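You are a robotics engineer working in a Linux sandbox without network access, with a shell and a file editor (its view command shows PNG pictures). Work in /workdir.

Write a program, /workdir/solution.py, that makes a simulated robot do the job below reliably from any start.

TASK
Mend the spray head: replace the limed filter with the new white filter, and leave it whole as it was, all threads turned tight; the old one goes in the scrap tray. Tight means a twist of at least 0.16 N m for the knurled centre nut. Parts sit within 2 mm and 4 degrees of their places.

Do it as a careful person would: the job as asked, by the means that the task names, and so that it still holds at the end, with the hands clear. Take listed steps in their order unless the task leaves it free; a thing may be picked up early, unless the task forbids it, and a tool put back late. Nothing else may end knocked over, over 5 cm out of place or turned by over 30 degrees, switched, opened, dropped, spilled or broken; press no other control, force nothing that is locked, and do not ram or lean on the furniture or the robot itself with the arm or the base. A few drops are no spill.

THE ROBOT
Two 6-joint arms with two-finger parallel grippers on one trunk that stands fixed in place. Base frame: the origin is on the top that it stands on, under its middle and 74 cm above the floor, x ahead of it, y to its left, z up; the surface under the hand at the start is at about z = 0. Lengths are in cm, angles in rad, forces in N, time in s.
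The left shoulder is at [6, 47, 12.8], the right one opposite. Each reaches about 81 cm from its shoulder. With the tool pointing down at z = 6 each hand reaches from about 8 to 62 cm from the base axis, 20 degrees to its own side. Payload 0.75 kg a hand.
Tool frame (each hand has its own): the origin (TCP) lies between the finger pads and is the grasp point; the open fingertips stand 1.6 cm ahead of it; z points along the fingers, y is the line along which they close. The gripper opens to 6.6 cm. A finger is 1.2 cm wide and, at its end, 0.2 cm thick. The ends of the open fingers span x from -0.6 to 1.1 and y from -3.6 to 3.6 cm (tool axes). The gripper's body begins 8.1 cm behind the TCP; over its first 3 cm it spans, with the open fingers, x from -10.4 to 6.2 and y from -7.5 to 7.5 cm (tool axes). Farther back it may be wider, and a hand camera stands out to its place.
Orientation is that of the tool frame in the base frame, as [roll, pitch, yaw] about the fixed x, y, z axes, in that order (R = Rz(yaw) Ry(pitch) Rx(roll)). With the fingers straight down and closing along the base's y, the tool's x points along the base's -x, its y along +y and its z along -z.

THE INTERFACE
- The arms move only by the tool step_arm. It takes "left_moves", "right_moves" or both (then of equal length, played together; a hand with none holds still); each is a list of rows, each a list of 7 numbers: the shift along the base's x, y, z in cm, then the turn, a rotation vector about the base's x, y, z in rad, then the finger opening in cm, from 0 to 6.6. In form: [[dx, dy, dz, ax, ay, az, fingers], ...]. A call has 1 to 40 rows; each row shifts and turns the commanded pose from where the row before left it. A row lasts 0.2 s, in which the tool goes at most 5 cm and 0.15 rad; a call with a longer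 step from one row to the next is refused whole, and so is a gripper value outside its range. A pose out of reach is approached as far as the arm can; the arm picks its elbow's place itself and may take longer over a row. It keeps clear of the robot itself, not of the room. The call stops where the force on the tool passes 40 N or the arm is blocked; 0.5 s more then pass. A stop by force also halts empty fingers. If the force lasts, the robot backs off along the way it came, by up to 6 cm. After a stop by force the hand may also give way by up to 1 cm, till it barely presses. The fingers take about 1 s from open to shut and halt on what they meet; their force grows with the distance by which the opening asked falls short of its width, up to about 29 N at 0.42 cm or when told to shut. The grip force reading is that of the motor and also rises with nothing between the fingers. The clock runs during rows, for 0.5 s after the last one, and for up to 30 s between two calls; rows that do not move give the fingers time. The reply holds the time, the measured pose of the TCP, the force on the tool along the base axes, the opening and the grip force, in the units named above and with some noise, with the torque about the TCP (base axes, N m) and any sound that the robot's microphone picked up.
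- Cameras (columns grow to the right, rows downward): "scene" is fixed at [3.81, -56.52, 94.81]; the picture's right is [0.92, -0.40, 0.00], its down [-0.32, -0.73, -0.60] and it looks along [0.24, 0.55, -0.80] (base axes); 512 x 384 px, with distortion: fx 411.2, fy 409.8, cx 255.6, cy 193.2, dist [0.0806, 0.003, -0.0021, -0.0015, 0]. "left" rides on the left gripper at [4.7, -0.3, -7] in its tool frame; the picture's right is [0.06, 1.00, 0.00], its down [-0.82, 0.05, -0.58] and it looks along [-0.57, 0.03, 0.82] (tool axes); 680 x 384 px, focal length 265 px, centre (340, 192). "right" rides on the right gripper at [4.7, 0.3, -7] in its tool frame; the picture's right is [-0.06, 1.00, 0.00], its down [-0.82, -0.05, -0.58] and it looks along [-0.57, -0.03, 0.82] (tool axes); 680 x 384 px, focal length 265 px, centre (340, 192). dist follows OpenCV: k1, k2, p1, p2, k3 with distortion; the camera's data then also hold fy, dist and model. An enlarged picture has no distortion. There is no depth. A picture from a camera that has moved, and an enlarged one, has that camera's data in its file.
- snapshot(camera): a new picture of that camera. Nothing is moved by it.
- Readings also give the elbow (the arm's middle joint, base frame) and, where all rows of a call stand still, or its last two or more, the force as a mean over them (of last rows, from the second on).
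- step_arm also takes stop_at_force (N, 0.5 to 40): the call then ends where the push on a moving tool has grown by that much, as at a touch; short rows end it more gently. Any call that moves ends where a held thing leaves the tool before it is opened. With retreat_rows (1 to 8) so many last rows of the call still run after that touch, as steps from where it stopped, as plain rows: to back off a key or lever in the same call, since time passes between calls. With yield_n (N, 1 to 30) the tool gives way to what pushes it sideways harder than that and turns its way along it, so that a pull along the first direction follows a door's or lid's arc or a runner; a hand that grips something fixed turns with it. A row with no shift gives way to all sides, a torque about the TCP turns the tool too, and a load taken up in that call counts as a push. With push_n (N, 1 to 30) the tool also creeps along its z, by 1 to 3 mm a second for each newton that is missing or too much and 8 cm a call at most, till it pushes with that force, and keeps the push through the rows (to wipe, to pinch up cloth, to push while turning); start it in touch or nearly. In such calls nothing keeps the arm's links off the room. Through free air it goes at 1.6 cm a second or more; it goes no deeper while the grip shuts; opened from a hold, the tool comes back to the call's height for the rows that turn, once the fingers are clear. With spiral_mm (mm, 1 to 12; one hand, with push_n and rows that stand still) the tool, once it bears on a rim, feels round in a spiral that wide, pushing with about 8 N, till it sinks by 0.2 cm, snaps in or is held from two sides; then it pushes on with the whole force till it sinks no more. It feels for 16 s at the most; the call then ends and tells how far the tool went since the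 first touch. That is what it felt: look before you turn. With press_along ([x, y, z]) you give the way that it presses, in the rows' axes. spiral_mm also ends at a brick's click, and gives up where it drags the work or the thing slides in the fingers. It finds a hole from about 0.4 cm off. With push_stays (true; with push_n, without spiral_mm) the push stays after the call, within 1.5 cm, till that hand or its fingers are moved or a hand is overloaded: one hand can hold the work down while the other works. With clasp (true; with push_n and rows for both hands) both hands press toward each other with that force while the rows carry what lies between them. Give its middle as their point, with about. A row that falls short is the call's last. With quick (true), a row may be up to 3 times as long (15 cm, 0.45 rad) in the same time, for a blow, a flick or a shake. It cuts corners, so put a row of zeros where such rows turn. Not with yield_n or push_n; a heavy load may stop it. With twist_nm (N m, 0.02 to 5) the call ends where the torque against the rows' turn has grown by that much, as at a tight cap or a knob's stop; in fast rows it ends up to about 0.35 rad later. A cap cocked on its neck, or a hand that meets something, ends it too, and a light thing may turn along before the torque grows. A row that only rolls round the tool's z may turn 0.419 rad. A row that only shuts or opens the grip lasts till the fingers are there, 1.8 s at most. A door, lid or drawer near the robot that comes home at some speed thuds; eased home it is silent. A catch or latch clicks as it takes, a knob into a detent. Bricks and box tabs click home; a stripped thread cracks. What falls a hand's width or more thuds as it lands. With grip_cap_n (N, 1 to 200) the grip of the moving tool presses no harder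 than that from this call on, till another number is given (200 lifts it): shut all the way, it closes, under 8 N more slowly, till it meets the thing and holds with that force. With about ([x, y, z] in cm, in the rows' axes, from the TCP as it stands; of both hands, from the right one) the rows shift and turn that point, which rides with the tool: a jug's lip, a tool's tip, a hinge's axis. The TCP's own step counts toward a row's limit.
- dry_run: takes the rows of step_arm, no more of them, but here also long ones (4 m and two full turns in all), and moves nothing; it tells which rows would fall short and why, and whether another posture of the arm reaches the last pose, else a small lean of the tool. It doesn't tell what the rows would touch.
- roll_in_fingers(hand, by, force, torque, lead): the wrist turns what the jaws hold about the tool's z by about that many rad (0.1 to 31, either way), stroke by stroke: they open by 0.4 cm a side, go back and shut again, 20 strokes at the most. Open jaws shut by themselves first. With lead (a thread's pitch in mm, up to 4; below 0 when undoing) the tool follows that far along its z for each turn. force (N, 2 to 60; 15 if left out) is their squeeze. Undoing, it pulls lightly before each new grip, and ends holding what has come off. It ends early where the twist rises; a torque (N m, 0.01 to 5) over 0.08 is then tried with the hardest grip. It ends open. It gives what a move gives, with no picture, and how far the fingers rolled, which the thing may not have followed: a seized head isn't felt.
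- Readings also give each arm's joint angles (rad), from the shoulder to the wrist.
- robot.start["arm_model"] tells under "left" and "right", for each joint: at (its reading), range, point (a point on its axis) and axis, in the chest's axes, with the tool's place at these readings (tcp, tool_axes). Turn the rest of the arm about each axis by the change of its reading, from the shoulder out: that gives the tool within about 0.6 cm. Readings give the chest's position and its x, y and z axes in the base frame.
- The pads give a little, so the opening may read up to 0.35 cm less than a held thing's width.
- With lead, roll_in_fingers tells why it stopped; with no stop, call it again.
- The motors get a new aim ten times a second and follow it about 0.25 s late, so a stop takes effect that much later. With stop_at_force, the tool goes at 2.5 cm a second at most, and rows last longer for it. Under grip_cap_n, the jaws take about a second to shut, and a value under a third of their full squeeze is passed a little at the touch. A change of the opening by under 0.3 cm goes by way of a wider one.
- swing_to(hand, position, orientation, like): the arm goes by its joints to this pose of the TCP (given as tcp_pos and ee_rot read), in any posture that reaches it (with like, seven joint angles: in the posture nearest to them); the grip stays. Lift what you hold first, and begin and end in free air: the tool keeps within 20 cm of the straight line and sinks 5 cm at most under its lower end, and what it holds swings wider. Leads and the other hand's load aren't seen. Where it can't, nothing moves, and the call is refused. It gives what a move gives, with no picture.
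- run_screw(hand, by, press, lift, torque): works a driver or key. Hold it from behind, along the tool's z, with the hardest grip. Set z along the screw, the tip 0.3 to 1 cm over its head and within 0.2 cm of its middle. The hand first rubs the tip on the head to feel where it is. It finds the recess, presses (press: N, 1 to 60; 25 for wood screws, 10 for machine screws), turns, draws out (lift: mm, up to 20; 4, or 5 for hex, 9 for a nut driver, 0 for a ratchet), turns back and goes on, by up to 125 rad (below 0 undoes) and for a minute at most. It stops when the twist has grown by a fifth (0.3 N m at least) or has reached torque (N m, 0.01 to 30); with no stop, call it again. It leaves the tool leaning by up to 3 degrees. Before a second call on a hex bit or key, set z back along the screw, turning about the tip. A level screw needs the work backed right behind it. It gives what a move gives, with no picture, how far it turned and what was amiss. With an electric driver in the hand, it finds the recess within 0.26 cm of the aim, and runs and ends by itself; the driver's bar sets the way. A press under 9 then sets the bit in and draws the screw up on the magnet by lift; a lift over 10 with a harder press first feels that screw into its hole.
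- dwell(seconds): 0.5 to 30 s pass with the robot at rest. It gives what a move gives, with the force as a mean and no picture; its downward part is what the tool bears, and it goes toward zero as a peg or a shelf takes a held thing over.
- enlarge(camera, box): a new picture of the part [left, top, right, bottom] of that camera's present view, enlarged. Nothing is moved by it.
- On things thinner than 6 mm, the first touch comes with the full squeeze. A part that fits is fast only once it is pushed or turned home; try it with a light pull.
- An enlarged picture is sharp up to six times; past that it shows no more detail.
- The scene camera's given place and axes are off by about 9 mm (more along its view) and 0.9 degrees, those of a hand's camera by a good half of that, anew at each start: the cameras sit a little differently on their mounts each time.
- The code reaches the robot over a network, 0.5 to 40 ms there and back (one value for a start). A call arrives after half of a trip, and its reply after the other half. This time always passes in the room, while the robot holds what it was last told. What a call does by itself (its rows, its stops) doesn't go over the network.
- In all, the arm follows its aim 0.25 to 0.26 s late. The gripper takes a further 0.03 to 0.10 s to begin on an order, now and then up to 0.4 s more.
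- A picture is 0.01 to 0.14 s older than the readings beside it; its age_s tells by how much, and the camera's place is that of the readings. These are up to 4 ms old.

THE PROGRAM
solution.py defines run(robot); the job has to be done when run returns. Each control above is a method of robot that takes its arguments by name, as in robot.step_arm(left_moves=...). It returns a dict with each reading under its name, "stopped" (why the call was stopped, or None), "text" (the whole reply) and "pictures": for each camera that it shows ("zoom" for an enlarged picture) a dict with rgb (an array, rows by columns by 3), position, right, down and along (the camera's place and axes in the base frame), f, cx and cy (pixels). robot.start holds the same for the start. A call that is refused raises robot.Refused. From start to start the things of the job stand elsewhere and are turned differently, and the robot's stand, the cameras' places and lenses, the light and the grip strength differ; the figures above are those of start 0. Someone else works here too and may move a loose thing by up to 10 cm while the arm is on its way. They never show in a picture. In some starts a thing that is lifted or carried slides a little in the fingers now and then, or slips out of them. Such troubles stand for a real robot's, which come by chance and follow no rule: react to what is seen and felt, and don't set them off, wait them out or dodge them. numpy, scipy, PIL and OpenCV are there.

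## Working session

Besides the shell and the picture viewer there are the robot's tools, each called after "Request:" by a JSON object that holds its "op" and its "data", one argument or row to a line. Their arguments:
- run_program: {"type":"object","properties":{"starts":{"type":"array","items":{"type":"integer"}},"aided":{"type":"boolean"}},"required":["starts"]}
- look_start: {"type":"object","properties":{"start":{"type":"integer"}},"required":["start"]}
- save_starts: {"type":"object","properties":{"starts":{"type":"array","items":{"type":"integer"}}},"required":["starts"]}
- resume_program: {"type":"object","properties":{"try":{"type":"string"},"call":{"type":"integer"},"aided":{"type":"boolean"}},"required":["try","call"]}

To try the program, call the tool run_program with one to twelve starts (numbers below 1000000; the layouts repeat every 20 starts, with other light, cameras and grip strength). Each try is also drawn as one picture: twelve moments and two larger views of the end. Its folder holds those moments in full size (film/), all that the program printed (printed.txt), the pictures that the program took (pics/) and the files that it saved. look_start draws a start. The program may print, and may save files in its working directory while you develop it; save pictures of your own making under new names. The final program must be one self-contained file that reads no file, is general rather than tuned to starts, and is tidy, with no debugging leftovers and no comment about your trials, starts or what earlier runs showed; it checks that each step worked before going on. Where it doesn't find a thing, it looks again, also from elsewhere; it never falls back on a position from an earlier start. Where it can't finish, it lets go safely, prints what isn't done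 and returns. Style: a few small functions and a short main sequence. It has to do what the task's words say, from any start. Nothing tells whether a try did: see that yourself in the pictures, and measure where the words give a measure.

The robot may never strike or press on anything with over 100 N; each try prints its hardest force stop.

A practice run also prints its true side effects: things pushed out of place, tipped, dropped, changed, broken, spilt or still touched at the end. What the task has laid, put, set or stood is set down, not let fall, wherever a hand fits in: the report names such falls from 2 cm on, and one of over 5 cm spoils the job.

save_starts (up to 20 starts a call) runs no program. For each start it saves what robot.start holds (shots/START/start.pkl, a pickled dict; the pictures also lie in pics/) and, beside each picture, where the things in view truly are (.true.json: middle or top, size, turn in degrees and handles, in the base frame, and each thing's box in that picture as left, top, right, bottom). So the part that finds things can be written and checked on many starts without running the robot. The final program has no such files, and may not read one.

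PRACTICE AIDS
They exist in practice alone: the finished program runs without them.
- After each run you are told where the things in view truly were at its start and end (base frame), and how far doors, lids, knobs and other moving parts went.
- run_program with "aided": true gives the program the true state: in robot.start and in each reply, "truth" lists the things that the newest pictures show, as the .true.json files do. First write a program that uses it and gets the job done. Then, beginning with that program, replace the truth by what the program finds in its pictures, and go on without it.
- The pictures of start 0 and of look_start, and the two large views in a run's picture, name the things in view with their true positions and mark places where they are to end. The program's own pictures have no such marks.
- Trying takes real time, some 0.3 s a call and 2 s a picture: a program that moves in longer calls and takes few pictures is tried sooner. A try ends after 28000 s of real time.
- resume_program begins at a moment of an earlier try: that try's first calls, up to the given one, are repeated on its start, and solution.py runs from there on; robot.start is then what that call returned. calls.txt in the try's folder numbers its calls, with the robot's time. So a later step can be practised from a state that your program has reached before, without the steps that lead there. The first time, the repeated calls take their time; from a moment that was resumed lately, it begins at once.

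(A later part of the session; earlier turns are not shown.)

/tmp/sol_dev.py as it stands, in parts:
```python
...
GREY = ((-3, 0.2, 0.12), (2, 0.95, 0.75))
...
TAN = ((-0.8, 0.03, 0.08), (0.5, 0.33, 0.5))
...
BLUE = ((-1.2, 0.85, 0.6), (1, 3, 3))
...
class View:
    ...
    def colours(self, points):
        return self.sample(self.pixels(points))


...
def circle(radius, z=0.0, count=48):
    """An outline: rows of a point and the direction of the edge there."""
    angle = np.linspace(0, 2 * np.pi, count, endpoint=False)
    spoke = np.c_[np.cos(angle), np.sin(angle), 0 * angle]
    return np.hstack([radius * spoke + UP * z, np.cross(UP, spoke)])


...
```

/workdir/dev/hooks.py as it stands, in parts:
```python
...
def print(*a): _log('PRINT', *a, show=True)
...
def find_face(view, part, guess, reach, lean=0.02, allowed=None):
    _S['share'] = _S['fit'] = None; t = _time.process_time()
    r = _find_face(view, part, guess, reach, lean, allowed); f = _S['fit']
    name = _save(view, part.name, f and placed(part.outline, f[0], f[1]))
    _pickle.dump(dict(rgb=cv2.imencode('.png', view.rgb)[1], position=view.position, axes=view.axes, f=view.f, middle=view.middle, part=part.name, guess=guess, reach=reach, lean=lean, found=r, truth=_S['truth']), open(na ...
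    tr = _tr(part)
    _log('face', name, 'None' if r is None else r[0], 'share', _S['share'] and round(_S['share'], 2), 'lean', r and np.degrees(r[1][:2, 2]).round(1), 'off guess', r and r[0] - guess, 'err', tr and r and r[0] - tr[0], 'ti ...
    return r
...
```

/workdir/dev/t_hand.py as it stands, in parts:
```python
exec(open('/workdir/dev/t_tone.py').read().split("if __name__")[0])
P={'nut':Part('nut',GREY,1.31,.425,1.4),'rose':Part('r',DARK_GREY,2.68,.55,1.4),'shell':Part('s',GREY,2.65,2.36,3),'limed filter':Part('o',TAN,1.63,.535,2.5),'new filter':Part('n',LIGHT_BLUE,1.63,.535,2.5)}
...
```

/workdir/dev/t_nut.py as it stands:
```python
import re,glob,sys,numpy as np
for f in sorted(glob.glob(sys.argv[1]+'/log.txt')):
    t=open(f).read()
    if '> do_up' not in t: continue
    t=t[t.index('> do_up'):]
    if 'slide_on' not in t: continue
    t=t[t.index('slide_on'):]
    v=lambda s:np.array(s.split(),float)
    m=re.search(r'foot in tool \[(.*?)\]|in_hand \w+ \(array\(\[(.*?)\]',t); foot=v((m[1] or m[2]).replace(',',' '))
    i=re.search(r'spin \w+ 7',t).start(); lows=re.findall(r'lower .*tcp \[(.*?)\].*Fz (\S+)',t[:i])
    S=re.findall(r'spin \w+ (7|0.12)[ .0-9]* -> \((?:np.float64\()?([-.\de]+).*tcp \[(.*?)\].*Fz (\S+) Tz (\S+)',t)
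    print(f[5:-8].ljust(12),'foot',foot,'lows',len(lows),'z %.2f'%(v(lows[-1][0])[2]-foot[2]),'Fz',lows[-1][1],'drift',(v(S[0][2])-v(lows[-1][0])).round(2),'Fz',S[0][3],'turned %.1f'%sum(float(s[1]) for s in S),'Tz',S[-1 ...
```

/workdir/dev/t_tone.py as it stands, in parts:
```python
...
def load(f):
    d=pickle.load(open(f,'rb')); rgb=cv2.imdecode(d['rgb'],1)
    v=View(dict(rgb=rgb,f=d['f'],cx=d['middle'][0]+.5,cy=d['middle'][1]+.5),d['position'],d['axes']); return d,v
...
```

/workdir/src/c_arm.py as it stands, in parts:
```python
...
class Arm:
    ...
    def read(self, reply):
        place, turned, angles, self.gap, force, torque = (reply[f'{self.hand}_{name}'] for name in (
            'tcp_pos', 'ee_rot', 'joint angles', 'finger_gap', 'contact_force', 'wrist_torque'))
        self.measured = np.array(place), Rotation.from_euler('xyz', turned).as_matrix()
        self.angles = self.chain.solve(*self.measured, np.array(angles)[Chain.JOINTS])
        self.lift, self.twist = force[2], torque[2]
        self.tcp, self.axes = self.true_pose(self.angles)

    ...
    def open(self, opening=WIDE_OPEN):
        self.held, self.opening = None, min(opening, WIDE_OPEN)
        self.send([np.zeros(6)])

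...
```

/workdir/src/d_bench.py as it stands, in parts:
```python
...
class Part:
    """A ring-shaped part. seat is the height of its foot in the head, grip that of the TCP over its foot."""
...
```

```bash
cd /workdir && cat src/e_job.py; cat dev/hooks.py; cat dev/build.sh
```

```text
# ---------------------------------------------------------------- finding things

def sight(arm, part, reach, depth=0.8, allowed=None):
    """Look at a part with the hand's camera and note where it is. Returns how far it leans."""
    view = arm.look(part.top, part.radius + reach + 0.6)
    found = find_face(view, part, part.top, (reach, reach, depth), 0.04, allowed)
    if found is None:
        raise Stuck(f'the {part.name} is not where it was')
    part.foot = found[0] - UP * part.height
    return np.hypot(*found[1][:2, 2])


def calibrate(bench, arm, part, z):
    """Look at a part, whose top is at height z, from several poses, and calibrate the arm by that."""
    screw = Part('screw', GREY, 0.48, 0, 0.8)
    marks = list(bench.SCREWS) * (part is bench.crown)
    yaw = 0 if marks else bench.plan_grip(arm, part)[0]
    sightings = []
    for height, swing in ((24, 0), (20, 1.0), (20, -1.0), (17.5 if marks else 12, 0)):
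        if swing and not (arm.turns_to(part.foot, yaw + swing) and bench.room(
                at(part.foot, height) + gripper_points(WIDE_OPEN) @ down(yaw + swing).T, part).min() > 1):
            swing = 0
        arm.move(at(part.foot, height), down(yaw + swing))
        view = arm.look(part.top, 4.5)
        found = find_face(view, part, part.top, (2, 2, 1.2), lean=0.06)
        if found is None:
            raise Stuck(f'the {part.name} is not where it was')
        part.foot = found[0] - UP * part.height
        sightings.append((arm.angles, (found[0] - arm.tcp) @ arm.axes, UP * z))
        for mark in marks * (not swing):
            found = find_face(view, screw, at(part.foot, 0) + mark, (2, 2, 0))
            if found is not None:
                sightings.append((arm.angles, (found[0] - arm.tcp) @ arm.axes, mark))
    part.foot = at(arm.calibrate(sightings), z - part.height)


def find_colour(bench, name, colour, z, area, around):
    for view in bench.views(around):
        found = find_patch(view, colour, z, area)
        if found is not None:
            return at(found, 0)
    raise Stuck(f'the {name} is nowhere to be seen')


def find_head(bench):
    """Find the spray head, and calibrate the nearer arm and the scene camera on it."""
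    crown = bench.crown
    crown.foot = at(find_colour(bench, 'vice', BLUE, 2.5, (20, 250), np.array([24.0, 8, 0])), crown.seat)
    bench.clear_for(None)
    in_scene = find_face(bench.look(crown.top, 11), crown, crown.top, (7, 7, 0))
    if in_scene is not None:
        crown.foot = at(in_scene[0], crown.seat)
    bench.arms.sort(key=lambda arm: apart(arm.shoulder, crown.foot) - 6 * (arm.hand == 'left'))
    bench.main.travel(at(crown.foot, SURVEY), 0)
    sight(bench.main, crown, 5, 1.2)
    bench.head = at(crown.foot, 0)
    calibrate(bench, bench.main, crown, crown.seat + crown.height)
    bench.head = at(crown.foot, 0)
    if in_scene is not None:
        bench.scene.position += at(bench.head - in_scene[0], 0)
    for part in bench.parts[:4]:
        part.foot = at(bench.head, part.seat)


def find_on_table(bench, view, part):
    found = find_face(view, part, np.array([22, 0, part.height]), (28, 50, 0), allowed=bench.unexplained)
    return found and at(found[0], 0)


def locate(bench, part):
    """Find a part anew: on the stud if it was last known near it, or else anywhere on the table."""
    around = bench.head if part.foot is None else part.foot
    arm = bench.hover(around)
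    if apart(around, bench.head) < 6:
        top = at(bench.head, part.seat + part.height + 1.2)
        found = find_face(bench.hover(bench.head).look(top, 5), part, top, (0.9, 0.9, 1.7), lean=0.1)
        if found is not None:
            part.foot = found[0] - UP * part.height
            return
    for view in chain([arm.look(at(around, 0), 100)], bench.views(around)):
        place = find_on_table(bench, view, part)
        if place is not None:
            found = find_face(bench.hover(place).look(place, 7), part, place + UP * part.height, (4, 4, 0.8), 0.04, bench.unexplained)
            if found is not None:
                part.foot = found[0] - UP * part.height
                return
    raise Stuck(f'the {part.name} is nowhere to be seen')


def find_tray(bench):
    bench.tray = find_colour(bench, 'scrap tray', RED, 1.5, (70, 220), bench.head if bench.tray is None else bench.tray)


def survey(bench):
    for arm in bench.arms:
        arm.park()
        if not arm.find_lens():
            arm.move(arm.tcp - [5, 0, 0], down(0.5))
            if not arm.find_lens():
                raise Stuck(f'the {arm.hand} camera does not show its fingers')
    bench.overview = bench.look(np.array([26.0, 6, 0]), 38)
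    find_head(bench)
    bench.leaflet = find_leaflet(bench.overview)
    tray = find_patch(bench.overview, RED, 1.5, (70, 220))
    if tray is None:
        find_tray(bench)
    else:
        bench.tray = at(tray, 0)
    bench.new.foot = find_on_table(bench, bench.overview, bench.new)
    if bench.new.foot is None:
        locate(bench, bench.new)


# ---------------------------------------------------------------- moving parts

def pick(bench, arm, part):
    """Take a part from the head or the table and lift it clear."""
    bench.clear_for(arm)
    arm.opening = WIDE_OPEN
    arm.travel(part.foot, bench.plan_grip(arm, part)[0])
    if not bench.on_head(part):
        sight(arm, part, 4, 0.4, bench.unexplained)
        if not arm.calibrated:
            calibrate(bench, arm, part, part.height)
    yaw, opening, grip = bench.plan_grip(arm, part)
    axes = down(yaw)
    if not bench.on_head(part):
        arm.travel(part.foot, yaw)
        arm.opening = opening
        arm.move(at(part.foot, 11) - FINGER_X * axes[:, 0], axes, 2.5)
        sight(arm, part, 1.5)
    arm.opening = opening
    inset = axes[:, 0] * (0.05 if part is bench.nut else FINGER_X)
    arm.settle(part.top + UP * 3 - inset, axes, 0.25)
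    sight(arm, part, 1)
    if bench.on_head(part) and part.foot[2] < part.seat + 0.3:
        part.foot[2] = part.seat
    arm.settle(part.top + UP * 2 - inset, axes, 0.12)
    if not arm.lower(part.foot + UP * grip - inset, axes):
        arm.settle(part.foot + UP * grip - inset, axes, 0.09)
    elif arm.tcp[2] > part.foot[2] + grip + 0.4:
        raise Stuck(f'the fingers met something on their way to the {part.name}')
    arm.grip(part)
    shift = bench.way_out(part)
    if shift.any():
        arm.move(arm.tcp + shift + UP * 0.25, axes, 0.4)
    arm.rise_to(CARRY)


def upright(arm, yaw):
    """Look at the held part. Returns tool axes that hold it upright, and the TCP's place from its foot."""
    part = arm.held
    guess = np.array([FINGER_X, 0, part.grip - part.height + 0.2])
    found = find_face(arm.look_in_hand(guess, part.radius + 1.3), part, guess, (0.9, 0.25, 1.2), lean=0.1)
    if found is None:
        raise Stuck(f'the {part.name} sits badly in the fingers')
    lean = np.arcsin(found[1][0, 2])
    lean = np.clip(lean, -0.3, 0.3) * (abs(lean) > 0.055)
    axes = down(yaw) @ turn([0, -lean, 0])
    return axes, UP * part.height - axes @ found[0] + part.bias


def set_down(bench, arm, place):
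    """Stand the held part at a place and let go."""
    part = arm.held
    opening = min(2 * part.radius + 1, WIDE_OPEN)
    yaw = bench.best_yaw(arm, part, place + UP * part.grip, opening)[0]
    arm.travel(place, yaw)
    try:
        axes, offset = upright(arm, yaw)
    except Stuck:
        axes, offset = down(yaw), UP * (part.grip + 0.5)
    arm.move(place + offset + UP * 7, axes, 2.5)
    arm.settle(place + offset + UP * 1.6, axes, 0.4)
    arm.lower(place + offset - UP * 1.5, axes)
    if arm.tcp[2] > place[2] + offset[2] + 1.2:
        raise Stuck(f'something is in the way of the {part.name}')
    part.foot = at(arm.tcp - offset, place[2])
    arm.open(opening)
    arm.rise_to(CARRY)


def slide_on(bench, arm, depth):
    """Bring the held part down over the stud until its foot is at this height."""
    yaw = yaw_of(arm.axes)
    axes, offset = upright(arm, yaw)
    arm.settle(at(bench.head, STUD_TOP + 1.5) + offset, axes, 0.15)
    for attempt in range(6):
        if attempt % 2:
            arm.feel_in()
        else:
            arm.settle(at(bench.head, min(STUD_TOP, arm.tcp[2] - offset[2]) + 0.6) + offset, axes, 0.07)
            arm.lower(at(bench.head, depth - 0.35) + offset, axes)
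        axes, offset = upright(arm, yaw)
        if arm.tcp[2] - offset[2] < depth + 0.2:
            return
    raise Stuck(f'the {arm.held.name} does not go on')


def fetch(bench, part, goal):
    """Get a part into a hand that reaches the goal, by way of a place between the arms if need be. Returns that arm."""
    first, last = bench.arm_for(part.foot), bench.arm_for(goal)
    if first is not last and (bench.on_head(part) or apart(last.shoulder, part.foot) > 56):
        pick(bench, first, part)
        set_down(bench, first, bench.free_spot(part, bench.arms))
    pick(bench, last, part)
    return last


def set_aside(bench, part):
    if bench.on_head(part):
        pick(bench, bench.main, part)
        set_down(bench, bench.main, bench.free_spot(part, [bench.main]))


def sight_tray(bench, arm):
    tray = find_patch(arm.look(bench.tray, 100), RED, 1.5, (70, 220))
    if tray is None:
        raise Stuck('the scrap tray is not where it was')
    bench.tray = at(tray, 0)


def scrap(bench, part):
    arm = fetch(bench, part, bench.tray)
    for _ in range(3):
        arm.travel(bench.tray, 0)
        sight_tray(bench, arm)
        if apart(arm.tcp, bench.tray) < 2:
            break
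    set_down(bench, arm, at(bench.tray, TRAY_FLOOR))
    sight(arm, part, 3)
    sight_tray(bench, arm)
    if apart(part.foot, bench.tray) > 3:
        raise Stuck(f'the {part.name} is not in the scrap tray')


def fit(bench, part):
    arm = fetch(bench, part, bench.head)
    arm.travel(bench.head, 0)
    slide_on(bench, arm, part.seat)
    part.foot = at(bench.head, part.seat)
    arm.open(2 * part.radius + 1.2)
    arm.move(at(bench.head, STUD_TOP + 3), down(0), 1.5)
    lean = sight(arm, part, 0.6)
    if apart(part.foot, bench.head) > 0.3 or part.foot[2] > part.seat + 0.3 or lean > 0.06:
        raise Stuck(f'the {part.name} does not sit right')
    part.foot = at(bench.head, part.seat)


# ---------------------------------------------------------------- the nut

def approach_nut(bench):
    arm, nut = bench.hover(bench.head), bench.nut
    nut.foot = at(bench.head, np.clip(nut.foot[2], nut.seat, nut.seat + RISE_PER_RAD * THREAD))
    arm.opening = 4.2
    arm.settle(nut.top + UP * 2, down(0), 0.15)
    arm.lower(nut.foot + UP * (nut.grip + 0.15), down(0))
    return arm


def regrip(arm, nut, way):
    """Let go of the nut, wind the wrist back for a stroke this way, and grip again."""
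    if arm.held:
        arm.open(3.8)
    arm.spin(-way * 7)
    height = np.clip(nut.foot[2], nut.seat + 0.05, nut.seat + RISE_PER_RAD * THREAD)
    arm.settle(at(nut.foot, height + nut.grip), down(yaw_of(arm.axes)), 0.1)
    arm.grip(nut)


def stroke(arm, nut, angle, **options):
    """Turn the held nut and keep count of its height. Returns whether the twist stopped it."""
    turned, stopped = arm.spin(angle, **options)
    nut.foot[2] -= RISE_PER_RAD * turned
    return stopped


def undo(bench, nut):
    if not bench.on_head(nut):
        return
    arm = approach_nut(bench)
    for _ in range(12):
        regrip(arm, nut, -1)
        stroke(arm, nut, -7)
        if not nut.bias.any():
            # The nut's place is known here, and it will go back on in this pose.
            nut.bias = arm.tcp - upright(arm, yaw_of(arm.axes))[1] - nut.foot
        if nut.foot[2] > nut.seat + RISE_PER_RAD * (THREAD + 1) and arm.comes_off():
            arm.rise_to(CARRY)
            set_down(bench, arm, bench.free_spot(nut, [arm]))
            return
    raise Stuck('the nut does not come off')


def start_nut(bench, nut):
    """Set the nut on the stud and give it a first stroke."""
    arm = fetch(bench, nut, bench.head)
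    arm.travel(bench.head, 0)
    arm.spin(-7)
    slide_on(bench, arm, nut.seat + RISE_PER_RAD * THREAD)
    nut.foot = at(bench.head, nut.seat + RISE_PER_RAD * THREAD)
    stroke(arm, nut, 7, twist_nm=0.13)
    return arm


def tighten(arm, nut):
    """Turn on in small steps. Returns whether the nut got tight; the twist's reading includes the wrist's friction."""
    twists = []
    while len(twists) < 16 and arm.angles[5] * arm.chain.roll_sense < arm.ROLL_LIMIT - 0.1:
        stroke(arm, nut, 0.12, rate=0.06)
        twists.append(arm.twist)
        if len(twists) > 1 and np.mean(twists[-2:]) > 0.31 or len(twists) > 7 and min(twists[-8:]) > 0.25:
            return True
    return False


def do_up(bench, nut):
    arm = approach_nut(bench) if bench.on_head(nut) else start_nut(bench, nut)
    for _ in range(11):
        regrip(arm, nut, 1)
        if stroke(arm, nut, 7, twist_nm=0.13) and tighten(arm, nut):
            break
    else:
        raise Stuck('the nut does not get tight')
    arm.open(4.2)
    arm.rise_to(CARRY)
    arm.reset_aim()
    if nut.foot[2] > nut.seat + 0.15:
        undo(bench, nut)
        raise Stuck('the nut binds too early')
    sight(arm, nut, 1)
    if nut.foot[2] > nut.seat + 0.5:
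        raise Stuck('the nut is not home')


# ---------------------------------------------------------------- the job

def let_go(bench):
    """Leave both hands empty and raised."""
    for arm in bench.arms:
        if arm.held is bench.nut and apart(arm.tcp, bench.head) < 1 and not arm.comes_off():
            arm.open(4.2)
        elif not arm.held:
            arm.open(arm.opening + 0.5)
        arm.rise_to(CARRY)
        arm.reset_aim()
        if arm.held:
            set_down(bench, arm, bench.free_spot(arm.held, [arm]))


def persist(bench, step, part):
    """Do a step; after a mishap, look for the part and begin the step again."""
    for attempt in range(6):
        try:
            if attempt:
                let_go(bench)
                locate(bench, part)
                if step is scrap:
                    find_tray(bench)
            return step(bench, part)
        except Stuck as trouble:
            print(f'{trouble}.')
    raise Stuck(f'the {part.name}')


def run(robot):
    bench = Bench(robot)
    survey(bench)
    for step, part in ((undo, bench.nut), (set_aside, bench.rose), (set_aside, bench.shell), (scrap, bench.old),
                       (fit, bench.new), (fit, bench.shell), (fit, bench.rose), (do_up, bench.nut)):
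        persist(bench, step, part)
    bench.clear_for(None)


# ================= DEV HOOKS
import sys as _sys, time as _time, pickle as _pickle, functools as _ft, traceback as _tb
from PIL import Image as _Image
np.set_printoptions(precision=2, suppress=True, linewidth=200, legacy='1.25')
_S = dict(t=0.0, n=0, calls=0, truth={}, depth=0, view=None)
_LOG = open('log.txt', 'w', buffering=1)
def _log(*a, show=False):
    s = f"{_S['t']:6.1f} #{_S['calls']:<4d}" + '  ' * _S['depth'] + ' '.join(str(x) for x in a)
    _LOG.write(s + '\n')
    if show: _print(s)
_print = print
def print(*a): _log('PRINT', *a, show=True)
_NAMES = {'nut': 'knurled centre nut', 'spray head': 'knurled centre nut', 'rose': 'spray rose', 'shell': 'chrome shell', 'limed filter': 'limed filter', 'new filter': 'white filter'}
class _Robot:
    def __init__(s, r): s.r = r; s.start = r.start; s.Refused = r.Refused
    def __getattr__(s, name):
        def call(**kw):
            reply = getattr(s.r, name)(**kw); _S['calls'] += 1
            _S['t'] = reply.get('time_s', _S['t'])
            if reply.get('truth') and name in ('enlarge', 'snapshot'):
                _S['truth'] = {t['name']: t for t in reply['truth'] if 'centre' in t}
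                for k, t in _S['truth'].items():
                    o = _S.setdefault('seen', {}).get(k); _S['seen'][k] = t
                    if o and (np.linalg.norm(np.subtract(o['centre'], t['centre'])) > 0.5 or abs(o.get('tilt', 0) - t.get('tilt', 0)) > 3): _log('TRUTH', k, o['centre'], '->', t['centre'], 'tilt', t.get('tilt'), 'yaw', t.get('yaw'))
            if reply.get('stopped'): _log('STOPPED', reply['stopped'], show='torque grew' not in reply['stopped'] and 'it sank and' not in reply['stopped'])
            for l in str(reply.get('text', '')).splitlines():
                if 'sound' in l.lower() or 'heard' in l.lower(): _log('SOUND', l[:200], show=True)
            return reply
        return call
def _tr(part):
    t = _S['truth'].get(_NAMES.get(part.name))
    return t and (np.array(t['centre']) + UP * part.height / 2, t.get('tilt'), t.get('yaw'))
def _save(view, tag, outline=None):
    _S['n'] += 1; name = f"v{_S['n']:03d}_{tag.replace(' ', '_')}"
    im = view.rgb.copy()
    if outline is not None:
        for u, v in view.pixels(outline[:, :3]):
            if abs(u) < 5000 and abs(v) < 5000: cv2.circle(im, (int(u * 16), int(v * 16)), 18, (255, 0, 0), -1, cv2.LINE_AA, 4)
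    _Image.fromarray(im).save(name + '.jpg', quality=88)
    return name
_fit_outline = fit_outline
def fit_outline(*a, **k):
    r = _fit_outline(*a, **k)
    if not _S.get('share') or r[2] > _S['share']: _S['share'] = r[2]; _S['fit'] = r
    return r
_find_face = find_face
def find_face(view, part, guess, reach, lean=0.02, allowed=None):
    _S['share'] = _S['fit'] = None; t = _time.process_time()
    r = _find_face(view, part, guess, reach, lean, allowed); f = _S['fit']
    name = _save(view, part.name, f and placed(part.outline, f[0], f[1]))
    _pickle.dump(dict(rgb=cv2.imencode('.png', view.rgb)[1], position=view.position, axes=view.axes, f=view.f, middle=view.middle, part=part.name, guess=guess, reach=reach, lean=lean, found=r, truth=_S['truth']), open(name + '.pkl', 'wb'))
    tr = _tr(part)
    _log('face', name, 'None' if r is None else r[0], 'share', _S['share'] and round(_S['share'], 2), 'lean', r and np.degrees(r[1][:2, 2]).round(1), 'off guess', r and r[0] - guess, 'err', tr and r and r[0] - tr[0], 'tilt', tr and tr[1], 'cpu', round(_time.process_time() - t, 1))
    return r
_find_patch = find_patch
def find_patch(view, colour, z, area):
    r = _find_patch(view, colour, z, area); t = _S['truth'].get('scrap tray')
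    _log('patch', _save(view, 'patch'), r, t and colour is RED and t['centre']); return r
def _wrap(owner, name, show=False, after=None):
    f = getattr(owner, name) if owner else globals()[name]
    @_ft.wraps(f)
    def g(*a, **k):
        args = [getattr(x, 'name', getattr(x, 'hand', x)) for x in a if not isinstance(x, Bench) and not callable(x) and not (isinstance(x, np.ndarray) and x.ndim > 1) and not isinstance(x, (list, View))]
        if not after: _log('>', name, *args, show=show)
        _S['depth'] += 1
        try: r = f(*a, **k)
        except Stuck as e: _log('!', name, e); raise
        finally: _S['depth'] -= 1
        if after: _log(name, *args, after(r, *a, **k), show=show)
        return r
    setattr(owner, name, g) if owner else globals().__setitem__(name, g)
def _state(r, s, *a, **k): return f'-> {r} tcp {s.tcp} tilt {np.degrees(s.axes[:2, 2]).round(1)} Fz {s.lift} Tz {s.twist} gap {s.gap} q6 {s.angles[5]:.2f}'
_wrap(Arm, 'move', after=lambda r, s, place, axes, *a, **k: f'{"creep" if k.get("creep") else ""} err {s.tcp - s.nearest(place)} rot {np.degrees(turn_between(axes, s.axes)).round(1)} Fz {s.lift} gap {s.gap}')
for _n in ('spin', 'grip', 'open', 'lower', 'feel_in', 'comes_off'): _wrap(Arm, _n, after=_state)
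_wrap(Arm, 'calibrate', False, lambda r, s, S: f'{r} n {len(S)} offsets {np.degrees(s.offsets)} rise {s.rise:.2f} lens {s.lens}')
_wrap(Arm, 'find_lens', after=lambda r, s: f'{r} {s.lens} share {_S["share"]:.2f}')
for _n in ('plan_grip', 'best_yaw', 'free_spot', 'way_out'): _wrap(Bench, _n, after=lambda r, *a: r)
_wrap(None, 'find_leaflet', after=lambda r, *a: r and (r[0], r[1][:, 0]))
_wrap(None, 'upright', after=lambda r, *a: f'tilt {np.degrees(r[0][:2, 2]).round(1)} foot in tool {-r[1] @ r[0]} bias {a[0].held.bias}')
for _n in ('pick', 'set_down', 'slide_on', 'calibrate', 'tighten'): _wrap(None, _n)
for _n in ('survey', 'undo', 'set_aside', 'scrap', 'fit', 'do_up', 'locate', 'find_tray', 'let_go'): _wrap(None, _n)
_send = Arm.send; _J = []
def _send2(s, rows, **k):
    before = s.angles
    try: return _send(s, rows, **k)
    finally: _J.append((s.hand, before, s.chain.solve(*s.aim, s.angles), s.angles, s.lift, s.held and s.held.name, len(rows), s.tcp, s.sag.copy()))
Arm.send = _send2
_run = run
def run(robot):
    try: _run(_Robot(robot))
    except Exception: _log(_tb.format_exc()[-300:] if not isinstance(_sys.exc_info()[1], Stuck) else 'FAILED ' + str(_sys.exc_info()[1]), show=True)
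    _pickle.dump(_J, open('J.pk', 'wb'))
    _log('END cpu', round(_time.process_time()), show=True)
#!/bin/bash
cd /workdir; cat src/*.py > solution.py
[ "$1" = final ] || cat dev/hooks.py >> solution.py
[ -n "$2" ] && cat "$2" >> solution.py
python3 -c "exec(open('solution.py').read())" && rm -f log.txt; wc -l solution.py
```

```bash
cd /workdir && cat dev/t_tone.py; ls runs | tail -12; python3 dev/t_nut.py 'runs/025_*' | tail -40
```

```text
exec(open('/workdir/dev/vt.py').read()); exec(open('/workdir/src/d_bench.py').read())
P=dict(nut=(1.36,.425),rose=(2.69,.55),shell=(2.68,2.4)); P['limed filter']=P['new filter']=(1.65,.55)
def load(f):
    d=pickle.load(open(f,'rb')); rgb=cv2.imdecode(d['rgb'],1)
    v=View(dict(rgb=rgb,f=d['f'],cx=d['middle'][0]+.5,cy=d['middle'][1]+.5),d['position'],d['axes']); return d,v
if __name__=='__main__':
  import collections; T=collections.defaultdict(list)
  for f in sorted(glob.glob('runs/021_*/v*.pkl')):
    d,v=load(f)
    if d['part'] in P and d['found']:
        r,b=P[d['part']]
        T[d['part']].append(np.nanmedian(v.colours((d['found'][0]+circle((r+b)/2)[:,:3])[None])[0],0))
  for k,t in T.items(): print(k,len(t),np.min(t,0),np.max(t,0))
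023_start2
023_start3
023_start9
024_start2
025_start13
025_start14
025_start15
025_start16
025_start17
025_start18
025_start19
025_start2
025_start13  foot [ 0.17 -0.06  1.58] lows 1 z 12.54 Fz 14.5 drift [-0.08 -0.11 -0.15] Fz 7.2 turned 38.5 Tz 0.4
025_start14  foot [ 0.12 -0.04  1.35] lows 1 z 12.66 Fz 14.1 drift [-0.05 -0.04 -0.16] Fz 8.2 turned 38.6 Tz 0.36
025_start16  foot [-0.03 -0.05  1.94] lows 1 z 12.53 Fz 8.7 drift [-0.02  0.   -0.15] Fz 10.5 turned 38.7 Tz 0.34
025_start18  foot [-0.04 -0.06  1.95] lows 1 z 12.49 Fz 12.3 drift [-0.02 -0.01 -0.13] Fz 6.4 turned 38.5 Tz 0.38
025_start2   foot [0.04 0.01 1.9 ] lows 1 z 12.41 Fz 10.3 drift [-0.02 -0.05 -0.29] Fz 11.3 turned 38.3 Tz 0.36
```

```bash
cd /workdir && for s in 15 16 17 19 2; do echo == $s; grep -E "PRINT|FAILED|TRUTH|STOPPED|SOUND" runs/025_start$s/log.txt | cut -c1-190 | head -30; done
```

```text
== 15
 104.4 #65        TRUTH knurled centre nut [15.8, 14.0, 12.6] -> [24.1, 26.2, 17.4] tilt 1 yaw -72.0
 118.0 #77      TRUTH knurled centre nut [24.1, 26.2, 17.4] -> [23.6, 26.2, 0.7] tilt 0 yaw -72.0
 132.2 #86        TRUTH spray rose [15.8, 14.0, 11.1] -> [27.1, 18.5, 17.4] tilt 1 yaw 76.0
 149.9 #98      TRUTH spray rose [27.1, 18.5, 17.4] -> [26.9, 18.8, 0.7] tilt 0 yaw 76.0
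 162.2 #110       TRUTH chrome shell [15.8, 14.1, 9.3] -> [26.1, 31.9, 17.5] tilt 0 yaw -44.0
 176.2 #122     TRUTH chrome shell [26.1, 31.9, 17.5] -> [26.6, 32.3, 1.5] tilt 0 yaw -44.0
 188.9 #133       TRUTH limed filter [15.8, 14.0, 9.1] -> [27.0, -0.9, 17.4] tilt 1 yaw -33.0
 209.8 #145     TRUTH limed filter [27.0, -0.9, 17.4] -> [26.9, -0.8, 1.3] tilt 0 yaw -33.0
 240.1 #168   TRUTH limed filter [26.9, -0.8, 1.3] -> [16.5, -9.4, 17.5] tilt 1 yaw -101.0
 240.9 #170   TRUTH limed filter [16.5, -9.4, 17.5] -> [15.5, -11.8, 17.6] tilt 1 yaw -102.0
 241.7 #172       TRUTH limed filter [15.5, -11.8, 17.6] -> [15.0, -12.0, 17.6] tilt 1 yaw -102.0
 252.5 #182   TRUTH limed filter [15.0, -12.0, 17.6] -> [15.3, -11.5, 1.7] tilt 0 yaw -101.0
 274.9 #201       TRUTH white filter [17.5, 0.0, 1.3] -> [15.7, 13.8, 17.7] tilt 1 yaw 42.0
 284.8 #212       TRUTH white filter [15.7, 13.8, 17.7] -> [15.8, 13.9, 12.6] tilt 1 yaw 42.0
 289.0 #213       STOPPED stopped in row 2 (left hand): it sank and bears again, or is held from two sides; the commanded pose is now the measured one
 289.0 #214       TRUTH white filter [15.8, 13.9, 12.6] -> [15.8, 14.0, 9.1] tilt 0 yaw 42.0
 317.5 #238       TRUTH chrome shell [26.6, 32.3, 1.5] -> [15.5, 14.0, 17.5] tilt 1 yaw -90.0
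 332.0 #254       TRUTH chrome shell [15.5, 14.0, 17.5] -> [15.9, 14.0, 9.3] tilt 0 yaw -90.0
 342.3 #260 PRINT the rose is not where it was.
 359.3 #270 PRINT the rose is not where it was.
 376.2 #280 PRINT the rose is not where it was.
 393.4 #290 PRINT the rose is not where it was.
 410.3 #300 PRINT the rose is not where it was.
 427.7 #310 PRINT the rose is not where it was.
 427.7 #310 FAILED the rose
== 16
 109.6 #71        TRUTH knurled centre nut [30.8, 14.0, 12.6] -> [17.5, 14.5, 17.2] tilt 0 yaw -52.0
 122.8 #83      TRUTH knurled centre nut [17.5, 14.5, 17.2] -> [17.1, 14.4, 0.7] tilt 0 yaw -52.0
 132.3 #92        TRUTH spray rose [30.8, 14.0, 11.1] -> [30.6, 29.0, 16.9] tilt 0 yaw -90.0
 146.8 #106     TRUTH spray rose [30.6, 29.0, 16.9] -> [30.8, 29.5, 0.7] tilt 0 yaw -90.0
 158.9 #118       TRUTH chrome shell [30.8, 14.0, 9.3] -> [20.2, 24.8, 17.8] tilt 1 yaw -90.0
 172.1 #130     TRUTH chrome shell [20.2, 24.8, 17.8] -> [20.2, 24.9, 1.5] tilt 0 yaw -90.0
 182.3 #140       TRUTH limed filter [30.8, 14.0, 9.1] -> [21.6, 2.4, 17.6] tilt 1 yaw -90.0
 199.2 #152     TRUTH limed filter [21.6, 2.4, 17.6] -> [21.8, 2.4, 1.3] tilt 0 yaw -90.0
 225.7 #177   TRUTH limed filter [21.8, 2.4, 1.3] -> [25.0, -20.0, 17.2] tilt 0 yaw -90.0
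 226.5 #179       TRUTH limed filter [25.0, -20.0, 17.2] -> [24.3, -20.5, 17.5] tilt 0 yaw -90.0
 237.1 #189   TRUTH limed filter [24.3, -20.5, 17.5] -> [24.6, -20.4, 1.7] tilt 0 yaw -90.0
 256.8 #212       TRUTH white filter [28.2, -4.9, 1.3] -> [22.8, 3.0, 17.8] tilt 0 yaw 20.0
 274.3 #224     TRUTH white filter [22.8, 3.0, 17.8] -> [23.2, 2.9, 1.3] tilt 0 yaw 20.0
 291.1 #242       TRUTH white filter [23.2, 2.9, 1.3] -> [30.5, 14.2, 17.6] tilt 0 yaw 20.0
 306.4 #259       TRUTH white filter [30.5, 14.2, 17.6] -> [30.8, 14.0, 9.1] tilt 0 yaw 20.0
 306.4 #259 PRINT the new filter sits badly in the fingers.
 312.5 #264       TRUTH white filter [30.8, 14.0, 9.1] -> [30.7, 38.4, 17.9] tilt 1 yaw 26.0
 324.1 #275   TRUTH white filter [30.7, 38.4, 17.9] -> [31.1, 38.3, 1.3] tilt 0 yaw 24.0
 331.2 #284     TRUTH white filter [31.1, 38.3, 1.3] -> [37.2, 40.4, 1.3] tilt 0 yaw 24.0
 331.2 #284 PRINT the new filter is not where it was.
 363.7 #313       TRUTH white filter [37.5, 40.6, 1.3] -> [30.4, 13.9, 17.7] tilt 1 yaw -102.0
 381.8 #334       TRUTH white filter [30.4, 13.9, 17.7] -> [30.8, 14.0, 9.1] tilt 0 yaw -102.0
 405.0 #358       TRUTH chrome shell [20.2, 24.9, 1.5] -> [30.0, 14.0, 17.7] tilt 0 yaw -90.0
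 419.8 #374       TRUTH chrome shell [30.0, 14.0, 17.7] -> [30.7, 13.9, 9.3] tilt 0 yaw -90.0
 440.7 #395       TRUTH spray rose [30.8, 29.5, 0.7] -> [30.4, 14.1, 17.5] tilt 0 yaw -90.0
 451.0 #407       TRUTH spray rose [30.4, 14.1, 17.5] -> [30.9, 14.0, 11.1] tilt 0 yaw -90.0
 473.2 #429       TRUTH knurled centre nut [17.1, 14.4, 0.7] -> [30.7, 13.9, 17.4] tilt 0 yaw 27.0
 478.6 #436       TRUTH knurled centre nut [30.7, 13.9, 17.4] -> [30.8, 14.0, 13.2] tilt 0 yaw 28.0
 544.0 #476     STOPPED stopped in row 11 (left hand): the torque grew by the amount asked; the commanded pose is now the measured one
 555.9 #488   TRUTH knurled centre nut [30.8, 14.0, 13.2] -> [30.8, 14.0, 12.5] tilt 0 yaw -10.0
== 17
 105.2 #65        TRUTH knurled centre nut [30.8, 14.0, 12.6] -> [18.8, 19.0, 17.1] tilt 0 yaw -63.0
 118.5 #77      TRUTH knurled centre nut [18.8, 19.0, 17.1] -> [18.5, 19.0, 0.7] tilt 0 yaw -60.0
 129.3 #88        TRUTH spray rose [30.8, 14.0, 11.1] -> [30.5, 29.2, 16.9] tilt 1 yaw -90.0
 143.1 #101     TRUTH spray rose [30.5, 29.2, 16.9] -> [30.8, 29.4, 0.7] tilt 0 yaw -90.0
 154.0 #111       TRUTH chrome shell [30.8, 14.0, 9.3] -> [21.1, 26.4, 17.5] tilt 0 yaw -92.0
 167.1 #123     TRUTH chrome shell [21.1, 26.4, 17.5] -> [21.6, 26.6, 1.5] tilt 0 yaw -92.0
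 178.2 #134   TRUTH limed filter [30.8, 14.0, 9.1] -> [21.0, 3.4, 17.4] tilt 0 yaw -90.0
 179.1 #136       TRUTH limed filter [21.0, 3.4, 17.4] -> [20.5, 2.8, 17.6] tilt 0 yaw -90.0
 190.6 #146   TRUTH limed filter [20.5, 2.8, 17.6] -> [20.8, 2.8, 1.7] tilt 0 yaw -107.0
 221.2 #167     TRUTH white filter [38.2, -6.7, 1.3] -> [36.0, -0.8, 1.3] tilt 0 yaw -172.0
 221.2 #167 PRINT the new filter is not where it was.
 253.5 #195       TRUTH white filter [36.0, -0.8, 1.3] -> [12.7, -4.6, 17.7] tilt 0 yaw -105.0
 271.7 #209     TRUTH white filter [12.7, -4.6, 17.7] -> [12.7, -4.5, 1.3] tilt 0 yaw -105.0
 291.5 #230       TRUTH white filter [12.7, -4.5, 1.3] -> [30.7, 13.8, 17.2] tilt 1 yaw -137.0
 310.6 #253       TRUTH white filter [30.7, 13.8, 17.2] -> [30.8, 14.0, 9.1] tilt 0 yaw -137.0
 310.6 #253 PRINT the new filter sits badly in the fingers.
 316.7 #258       TRUTH white filter [30.8, 14.0, 9.1] -> [11.1, 14.5, 17.7] tilt 0 yaw -137.0
 330.1 #271   TRUTH white filter [11.1, 14.5, 17.7] -> [10.8, 14.7, 1.3] tilt 0 yaw -135.0
 346.8 #290       TRUTH white filter [10.8, 14.7, 1.3] -> [30.7, 14.0, 17.5] tilt 1 yaw -135.0
 359.7 #304       TRUTH white filter [30.7, 14.0, 17.5] -> [30.8, 14.0, 9.1] tilt 0 yaw -135.0
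 359.7 #304 PRINT the new filter sits badly in the fingers.
 365.8 #309       TRUTH white filter [30.8, 14.0, 9.1] -> [11.1, 14.9, 18.4] tilt 0 yaw -135.0
 379.9 #323   TRUTH white filter [11.1, 14.9, 18.4] -> [10.7, 14.5, 1.3] tilt 0 yaw -135.0
 397.0 #342       TRUTH white filter [10.7, 14.5, 1.3] -> [30.1, 13.7, 17.7] tilt 0 yaw -135.0
 412.8 #360       TRUTH white filter [30.1, 13.7, 17.7] -> [30.8, 14.0, 9.1] tilt 0 yaw -135.0
 412.8 #360 PRINT the new filter sits badly in the fingers.
 419.2 #365       TRUTH white filter [30.8, 14.0, 9.1] -> [11.1, 14.8, 17.7] tilt 0 yaw -135.0
 434.1 #379   TRUTH white filter [11.1, 14.8, 17.7] -> [10.7, 14.5, 1.3] tilt 0 yaw -135.0
 452.2 #399       TRUTH white filter [10.7, 14.5, 1.3] -> [30.2, 14.0, 17.8] tilt 0 yaw -135.0
 467.3 #415       TRUTH white filter [30.2, 14.0, 17.8] -> [30.8, 14.0, 9.1] tilt 0 yaw -135.0
== 19
 106.3 #69        TRUTH knurled centre nut [30.8, 19.0, 12.6] -> [18.6, 14.5, 17.3] tilt 0 yaw -98.0
 118.7 #80      TRUTH knurled centre nut [18.6, 14.5, 17.3] -> [18.4, 14.7, 0.7] tilt 0 yaw -99.0
 130.4 #91        TRUTH spray rose [30.8, 19.0, 11.1] -> [16.9, 23.4, 17.1] tilt 0 yaw -73.0
 143.6 #103     TRUTH spray rose [16.9, 23.4, 17.1] -> [17.1, 23.7, 0.7] tilt 0 yaw -73.0
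 157.0 #116       TRUTH chrome shell [30.8, 19.0, 9.3] -> [9.2, 14.5, 17.6] tilt 0 yaw -84.0
 170.8 #128     TRUTH chrome shell [9.2, 14.5, 17.6] -> [9.5, 14.8, 1.5] tilt 0 yaw -85.0
 182.3 #139   TRUTH limed filter [30.8, 19.0, 9.1] -> [24.0, -1.7, 17.3] tilt 0 yaw -75.0
 194.2 #151   TRUTH limed filter [24.2, -1.9, 17.5] -> [24.3, -1.9, 1.7] tilt 0 yaw -75.0
 204.4 #162     TRUTH white filter [12.4, 5.7, 1.3] -> [11.6, 1.2, 1.3] tilt 0 yaw 20.0
 204.4 #162 PRINT the new filter is not where it was.
 214.2 #172   TRUTH white filter [11.6, 1.2, 1.3] -> [11.1, -1.5, 1.3] tilt 0 yaw 20.0
 239.0 #197       TRUTH white filter [11.1, -1.5, 1.3] -> [30.4, 18.7, 17.5] tilt 0 yaw -9.0
 239.0 #197 PRINT the new filter sits badly in the fingers.
 241.8 #200       TRUTH white filter [30.4, 18.7, 17.5] -> [30.6, 32.6, 17.7] tilt 0 yaw -9.0
 255.2 #213   TRUTH white filter [30.6, 32.6, 17.7] -> [30.8, 32.5, 1.3] tilt 0 yaw -10.0
 274.9 #236       TRUTH white filter [30.8, 32.5, 1.3] -> [30.1, 19.0, 17.9] tilt 0 yaw -10.0
 274.9 #236 PRINT the new filter sits badly in the fingers.
 277.6 #239       TRUTH white filter [30.1, 19.0, 17.9] -> [30.4, 32.2, 17.7] tilt 0 yaw -14.0
 291.0 #252   TRUTH white filter [30.4, 32.2, 17.7] -> [30.7, 32.5, 1.3] tilt 0 yaw -14.0
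 308.1 #272       TRUTH white filter [30.7, 32.5, 1.3] -> [30.3, 19.2, 18.0] tilt 0 yaw -15.0
 308.1 #272 PRINT the new filter sits badly in the fingers.
 310.7 #275       TRUTH white filter [30.3, 19.2, 18.0] -> [30.5, 32.6, 17.9] tilt 0 yaw -15.0
 324.4 #288   TRUTH white filter [30.5, 32.6, 17.9] -> [30.6, 32.5, 1.3] tilt 0 yaw -15.0
 341.1 #307       TRUTH white filter [30.6, 32.5, 1.3] -> [30.1, 19.3, 18.0] tilt 0 yaw -15.0
 341.1 #307 PRINT the new filter sits badly in the fingers.
 343.8 #310       TRUTH white filter [30.1, 19.3, 18.0] -> [30.7, 32.6, 17.7] tilt 0 yaw -15.0
 357.2 #323   TRUTH white filter [30.7, 32.6, 17.7] -> [30.6, 32.4, 1.3] tilt 0 yaw -16.0
 373.8 #342       TRUTH white filter [30.6, 32.4, 1.3] -> [30.3, 19.1, 17.7] tilt 0 yaw -16.0
 373.8 #342 PRINT the new filter sits badly in the fingers.
 373.8 #342 FAILED the new filter
== 2
 102.6 #61        TRUTH knurled centre nut [20.8, 4.0, 12.6] -> [20.9, 18.2, 16.9] tilt 1 yaw -62.0
 115.8 #73      TRUTH knurled centre nut [20.9, 18.2, 16.9] -> [20.6, 18.2, 0.7] tilt 0 yaw -63.0
 125.5 #82        TRUTH spray rose [20.8, 4.0, 11.1] -> [11.8, 16.6, 16.8] tilt 0 yaw -90.0
 138.7 #94      TRUTH spray rose [11.8, 16.6, 16.8] -> [11.8, 16.7, 0.7] tilt 0 yaw -91.0
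 150.2 #105       TRUTH chrome shell [20.8, 3.9, 9.3] -> [32.4, 13.5, 17.1] tilt 0 yaw -101.0
 164.0 #117     TRUTH chrome shell [32.4, 13.5, 17.1] -> [32.6, 13.4, 1.5] tilt 0 yaw -102.0
 174.8 #128       TRUTH limed filter [20.8, 4.0, 9.1] -> [13.3, -1.4, 17.7] tilt 1 yaw -96.0
 194.9 #143     TRUTH limed filter [13.3, -1.4, 17.7] -> [13.2, -1.5, 1.3] tilt 0 yaw -96.0
 220.8 #167   TRUTH limed filter [13.2, -1.5, 1.3] -> [7.7, -14.6, 17.8] tilt 0 yaw -96.0
 221.7 #169       TRUTH limed filter [7.7, -14.6, 17.8] -> [7.3, -14.9, 17.6] tilt 0 yaw -97.0
 233.9 #179   TRUTH limed filter [7.3, -14.9, 17.6] -> [7.6, -14.7, 1.7] tilt 0 yaw -97.0
 250.3 #198       TRUTH white filter [22.2, -10.2, 1.3] -> [12.6, -1.7, 17.6] tilt 0 yaw 67.0
 269.8 #212     TRUTH white filter [12.6, -1.7, 17.6] -> [12.8, -1.8, 1.3] tilt 0 yaw 67.0
 284.7 #228       TRUTH white filter [12.8, -1.8, 1.3] -> [20.6, 3.9, 17.8] tilt 1 yaw 68.0
 302.3 #249       TRUTH white filter [20.6, 3.9, 17.8] -> [20.7, 4.0, 9.1] tilt 0 yaw 67.0
 324.8 #271       TRUTH chrome shell [32.6, 13.4, 1.5] -> [20.5, 4.1, 17.9] tilt 0 yaw -101.0
 341.0 #290       TRUTH chrome shell [20.5, 4.1, 17.9] -> [20.7, 3.8, 9.8] tilt 1 yaw -102.0
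 344.2 #293   TRUTH chrome shell [20.7, 3.8, 9.8] -> [20.6, 3.8, 9.6] tilt 7 yaw -103.0
 344.2 #293 PRINT the shell does not sit right.
 363.8 #316       TRUTH chrome shell [20.6, 3.8, 9.6] -> [20.6, 3.9, 17.7] tilt 8 yaw -105.0
 378.9 #334       TRUTH chrome shell [20.6, 3.9, 17.7] -> [20.6, 3.9, 9.9] tilt 4 yaw -106.0
 392.2 #335       STOPPED stopped in row 2 (left hand): it sank and bears again, or is held from two sides; the commanded pose is now the measured one
 395.4 #339 PRINT the shell does not sit right.
 414.6 #361       TRUTH chrome shell [20.5, 4.0, 9.6] -> [20.8, 4.0, 17.8] tilt 6 yaw -102.0
 426.2 #374       TRUTH chrome shell [20.8, 4.0, 17.8] -> [20.7, 4.0, 9.8] tilt 3 yaw -103.0
 439.5 #375       STOPPED stopped in row 2 (left hand): it sank and bears again, or is held from two sides; the commanded pose is now the measured one
 439.5 #376       TRUTH chrome shell [20.7, 4.0, 9.8] -> [20.8, 4.0, 9.3] tilt 0 yaw -104.0
 460.3 #397       TRUTH spray rose [11.8, 16.7, 0.7] -> [20.6, 3.9, 16.8] tilt 0 yaw -91.0
 472.2 #412       TRUTH spray rose [20.6, 3.9, 16.8] -> [20.7, 3.9, 11.1] tilt 0 yaw -90.0
 495.0 #435       TRUTH knurled centre nut [20.6, 18.2, 0.7] -> [21.1, 3.8, 17.1] tilt 3 yaw 27.0
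```

```bash
cd /workdir && cat > dev/t_tone2.py <<'E'
import sys
exec(open('/workdir/dev/t_tone.py').read().split("if __name__")[0])
import collections
ANY=((-9,-9,-9),(9,9,9))
PP={'nut':(1.31,.425,1.4),'rose':(2.68,.55,1.4),'shell':(2.65,2.36,3),'limed filter':(1.63,.535,2.5),'new filter':(1.63,.535,2.5)}
T=collections.defaultdict(list)
for f in sorted(glob.glob('runs/02[1-5]_*/v*.pkl')):
    if not any(k.replace(' ','_') in f for k in PP): continue
    d,v=load(f)
    if d['part'] not in PP: continue
    r,b,h=PP[d['part']]
    found=d['found']
    if found is None and d['reach'][0]<=4:
        found=find_face(v,Part('x',GREY if d['part'] in('rose','nut','shell') else BLUE if d['part']=='new filter' else TAN,r,b,h),d['guess'],d['reach'],d['lean'])
        if found is not None: print('now found',f,np.nanmedian(v.colours((found[0]+circle((r+b)/2)[:,:3])[None])[0],0))
    if found is not None:
        T[d['part']].append(np.nanmedian(v.colours((found[0]+circle((r+b)/2)[:,:3])[None])[0],0))
for k,t in T.items(): print(k,len(t),np.min(t,0),np.percentile(t,2,0),np.percentile(t,98,0),np.max(t,0))
E
time python3 dev/t_tone2.py | cut -c1-160 | tail -40
```

```text
now found runs/022_start3/v052_shell.pkl [-0.756  0.483  0.352]
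now found runs/022_start3/v058_shell.pkl [-0.769  0.482  0.348]
now found runs/022_start3/v075_shell.pkl [-0.769  0.483  0.353]
now found runs/022_start3/v077_shell.pkl [-0.776  0.484  0.353]
now found runs/022_start3/v083_shell.pkl [-0.759  0.483  0.349]
now found runs/022_start3/v093_shell.pkl [-0.769  0.483  0.354]
now found runs/022_start3/v101_shell.pkl [-0.758  0.483  0.351]
now found runs/022_start3/v103_shell.pkl [-0.755  0.482  0.351]
now found runs/022_start3/v118_shell.pkl [-0.775  0.482  0.352]
now found runs/022_start3/v126_shell.pkl [-0.771  0.483  0.351]
now found runs/022_start3/v128_shell.pkl [-0.78   0.483  0.352]
now found runs/022_start3/v134_shell.pkl [-0.77   0.484  0.352]
now found runs/022_start3/v144_shell.pkl [-0.787  0.481  0.353]
now found runs/025_start15/v047_rose.pkl [-0.332  0.465  0.348]
now found runs/025_start15/v050_rose.pkl [-0.322  0.466  0.348]
now found runs/025_start15/v053_rose.pkl [-0.312  0.464  0.347]
now found runs/025_start15/v056_rose.pkl [-0.337  0.465  0.348]
now found runs/025_start15/v059_rose.pkl [-0.326  0.467  0.35 ]
now found runs/025_start15/v062_rose.pkl [-0.337  0.466  0.347]
now found runs/025_start16/v041_new_filter.pkl [-0.466  1.452  1.357]
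now found runs/025_start17/v037_new_filter.pkl [-0.68   1.23   1.117]
now found runs/025_start17/v042_new_filter.pkl [-0.438  1.427  1.333]
now found runs/025_start17/v043_new_filter.pkl [-0.553  1.451  1.391]
now found runs/025_start17/v050_new_filter.pkl [-0.44   1.435  1.347]
now found runs/025_start17/v051_new_filter.pkl [-0.554  1.461  1.396]
now found runs/025_start17/v058_new_filter.pkl [-0.429  1.429  1.332]
now found runs/025_start17/v059_new_filter.pkl [-0.555  1.472  1.404]
now found runs/025_start17/v066_new_filter.pkl [-0.447  1.434  1.348]
now found runs/025_start17/v067_new_filter.pkl [-0.569  1.458  1.387]
now found runs/025_start17/v074_new_filter.pkl [-0.44   1.429  1.342]
now found runs/025_start19/v033_new_filter.pkl [-0.473  1.435  1.346]
now found runs/025_start19/v040_new_filter.pkl [-0.481  1.444  1.356]
now found runs/025_start19/v047_new_filter.pkl [-0.484  1.445  1.368]
now found runs/025_start19/v054_new_filter.pkl [-0.487  1.428  1.351]
now found runs/025_start19/v061_new_filter.pkl [-0.48   1.44   1.371]
new filter 258 [-0.68   1.024  0.884] [-0.486  1.245  1.192] [0.056 1.506 1.461] [0.098 1.523 1.504]
nut 130 [-1.58   0.312  0.25 ] [-1.23   0.368  0.278] [0.182 0.561 0.399] [0.364 1.14  0.898]
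rose 159 [-1.151  0.456  0.325] [-1.128  0.465  0.338] [-0.333  0.53   0.39 ] [-0.312  0.541  0.411]
shell 257 [-0.91   0.297  0.186] [-0.828  0.307  0.201] [0.123 0.485 0.383] [0.199 0.487 0.395]
limed filter 218 [-0.383  0.053  0.123] [-0.359  0.081  0.139] [0.078 0.188 0.222] [0.151 0.218 0.27 ]
real	1m54.034s
user	1m38.085s
sys	0m2.625s
```

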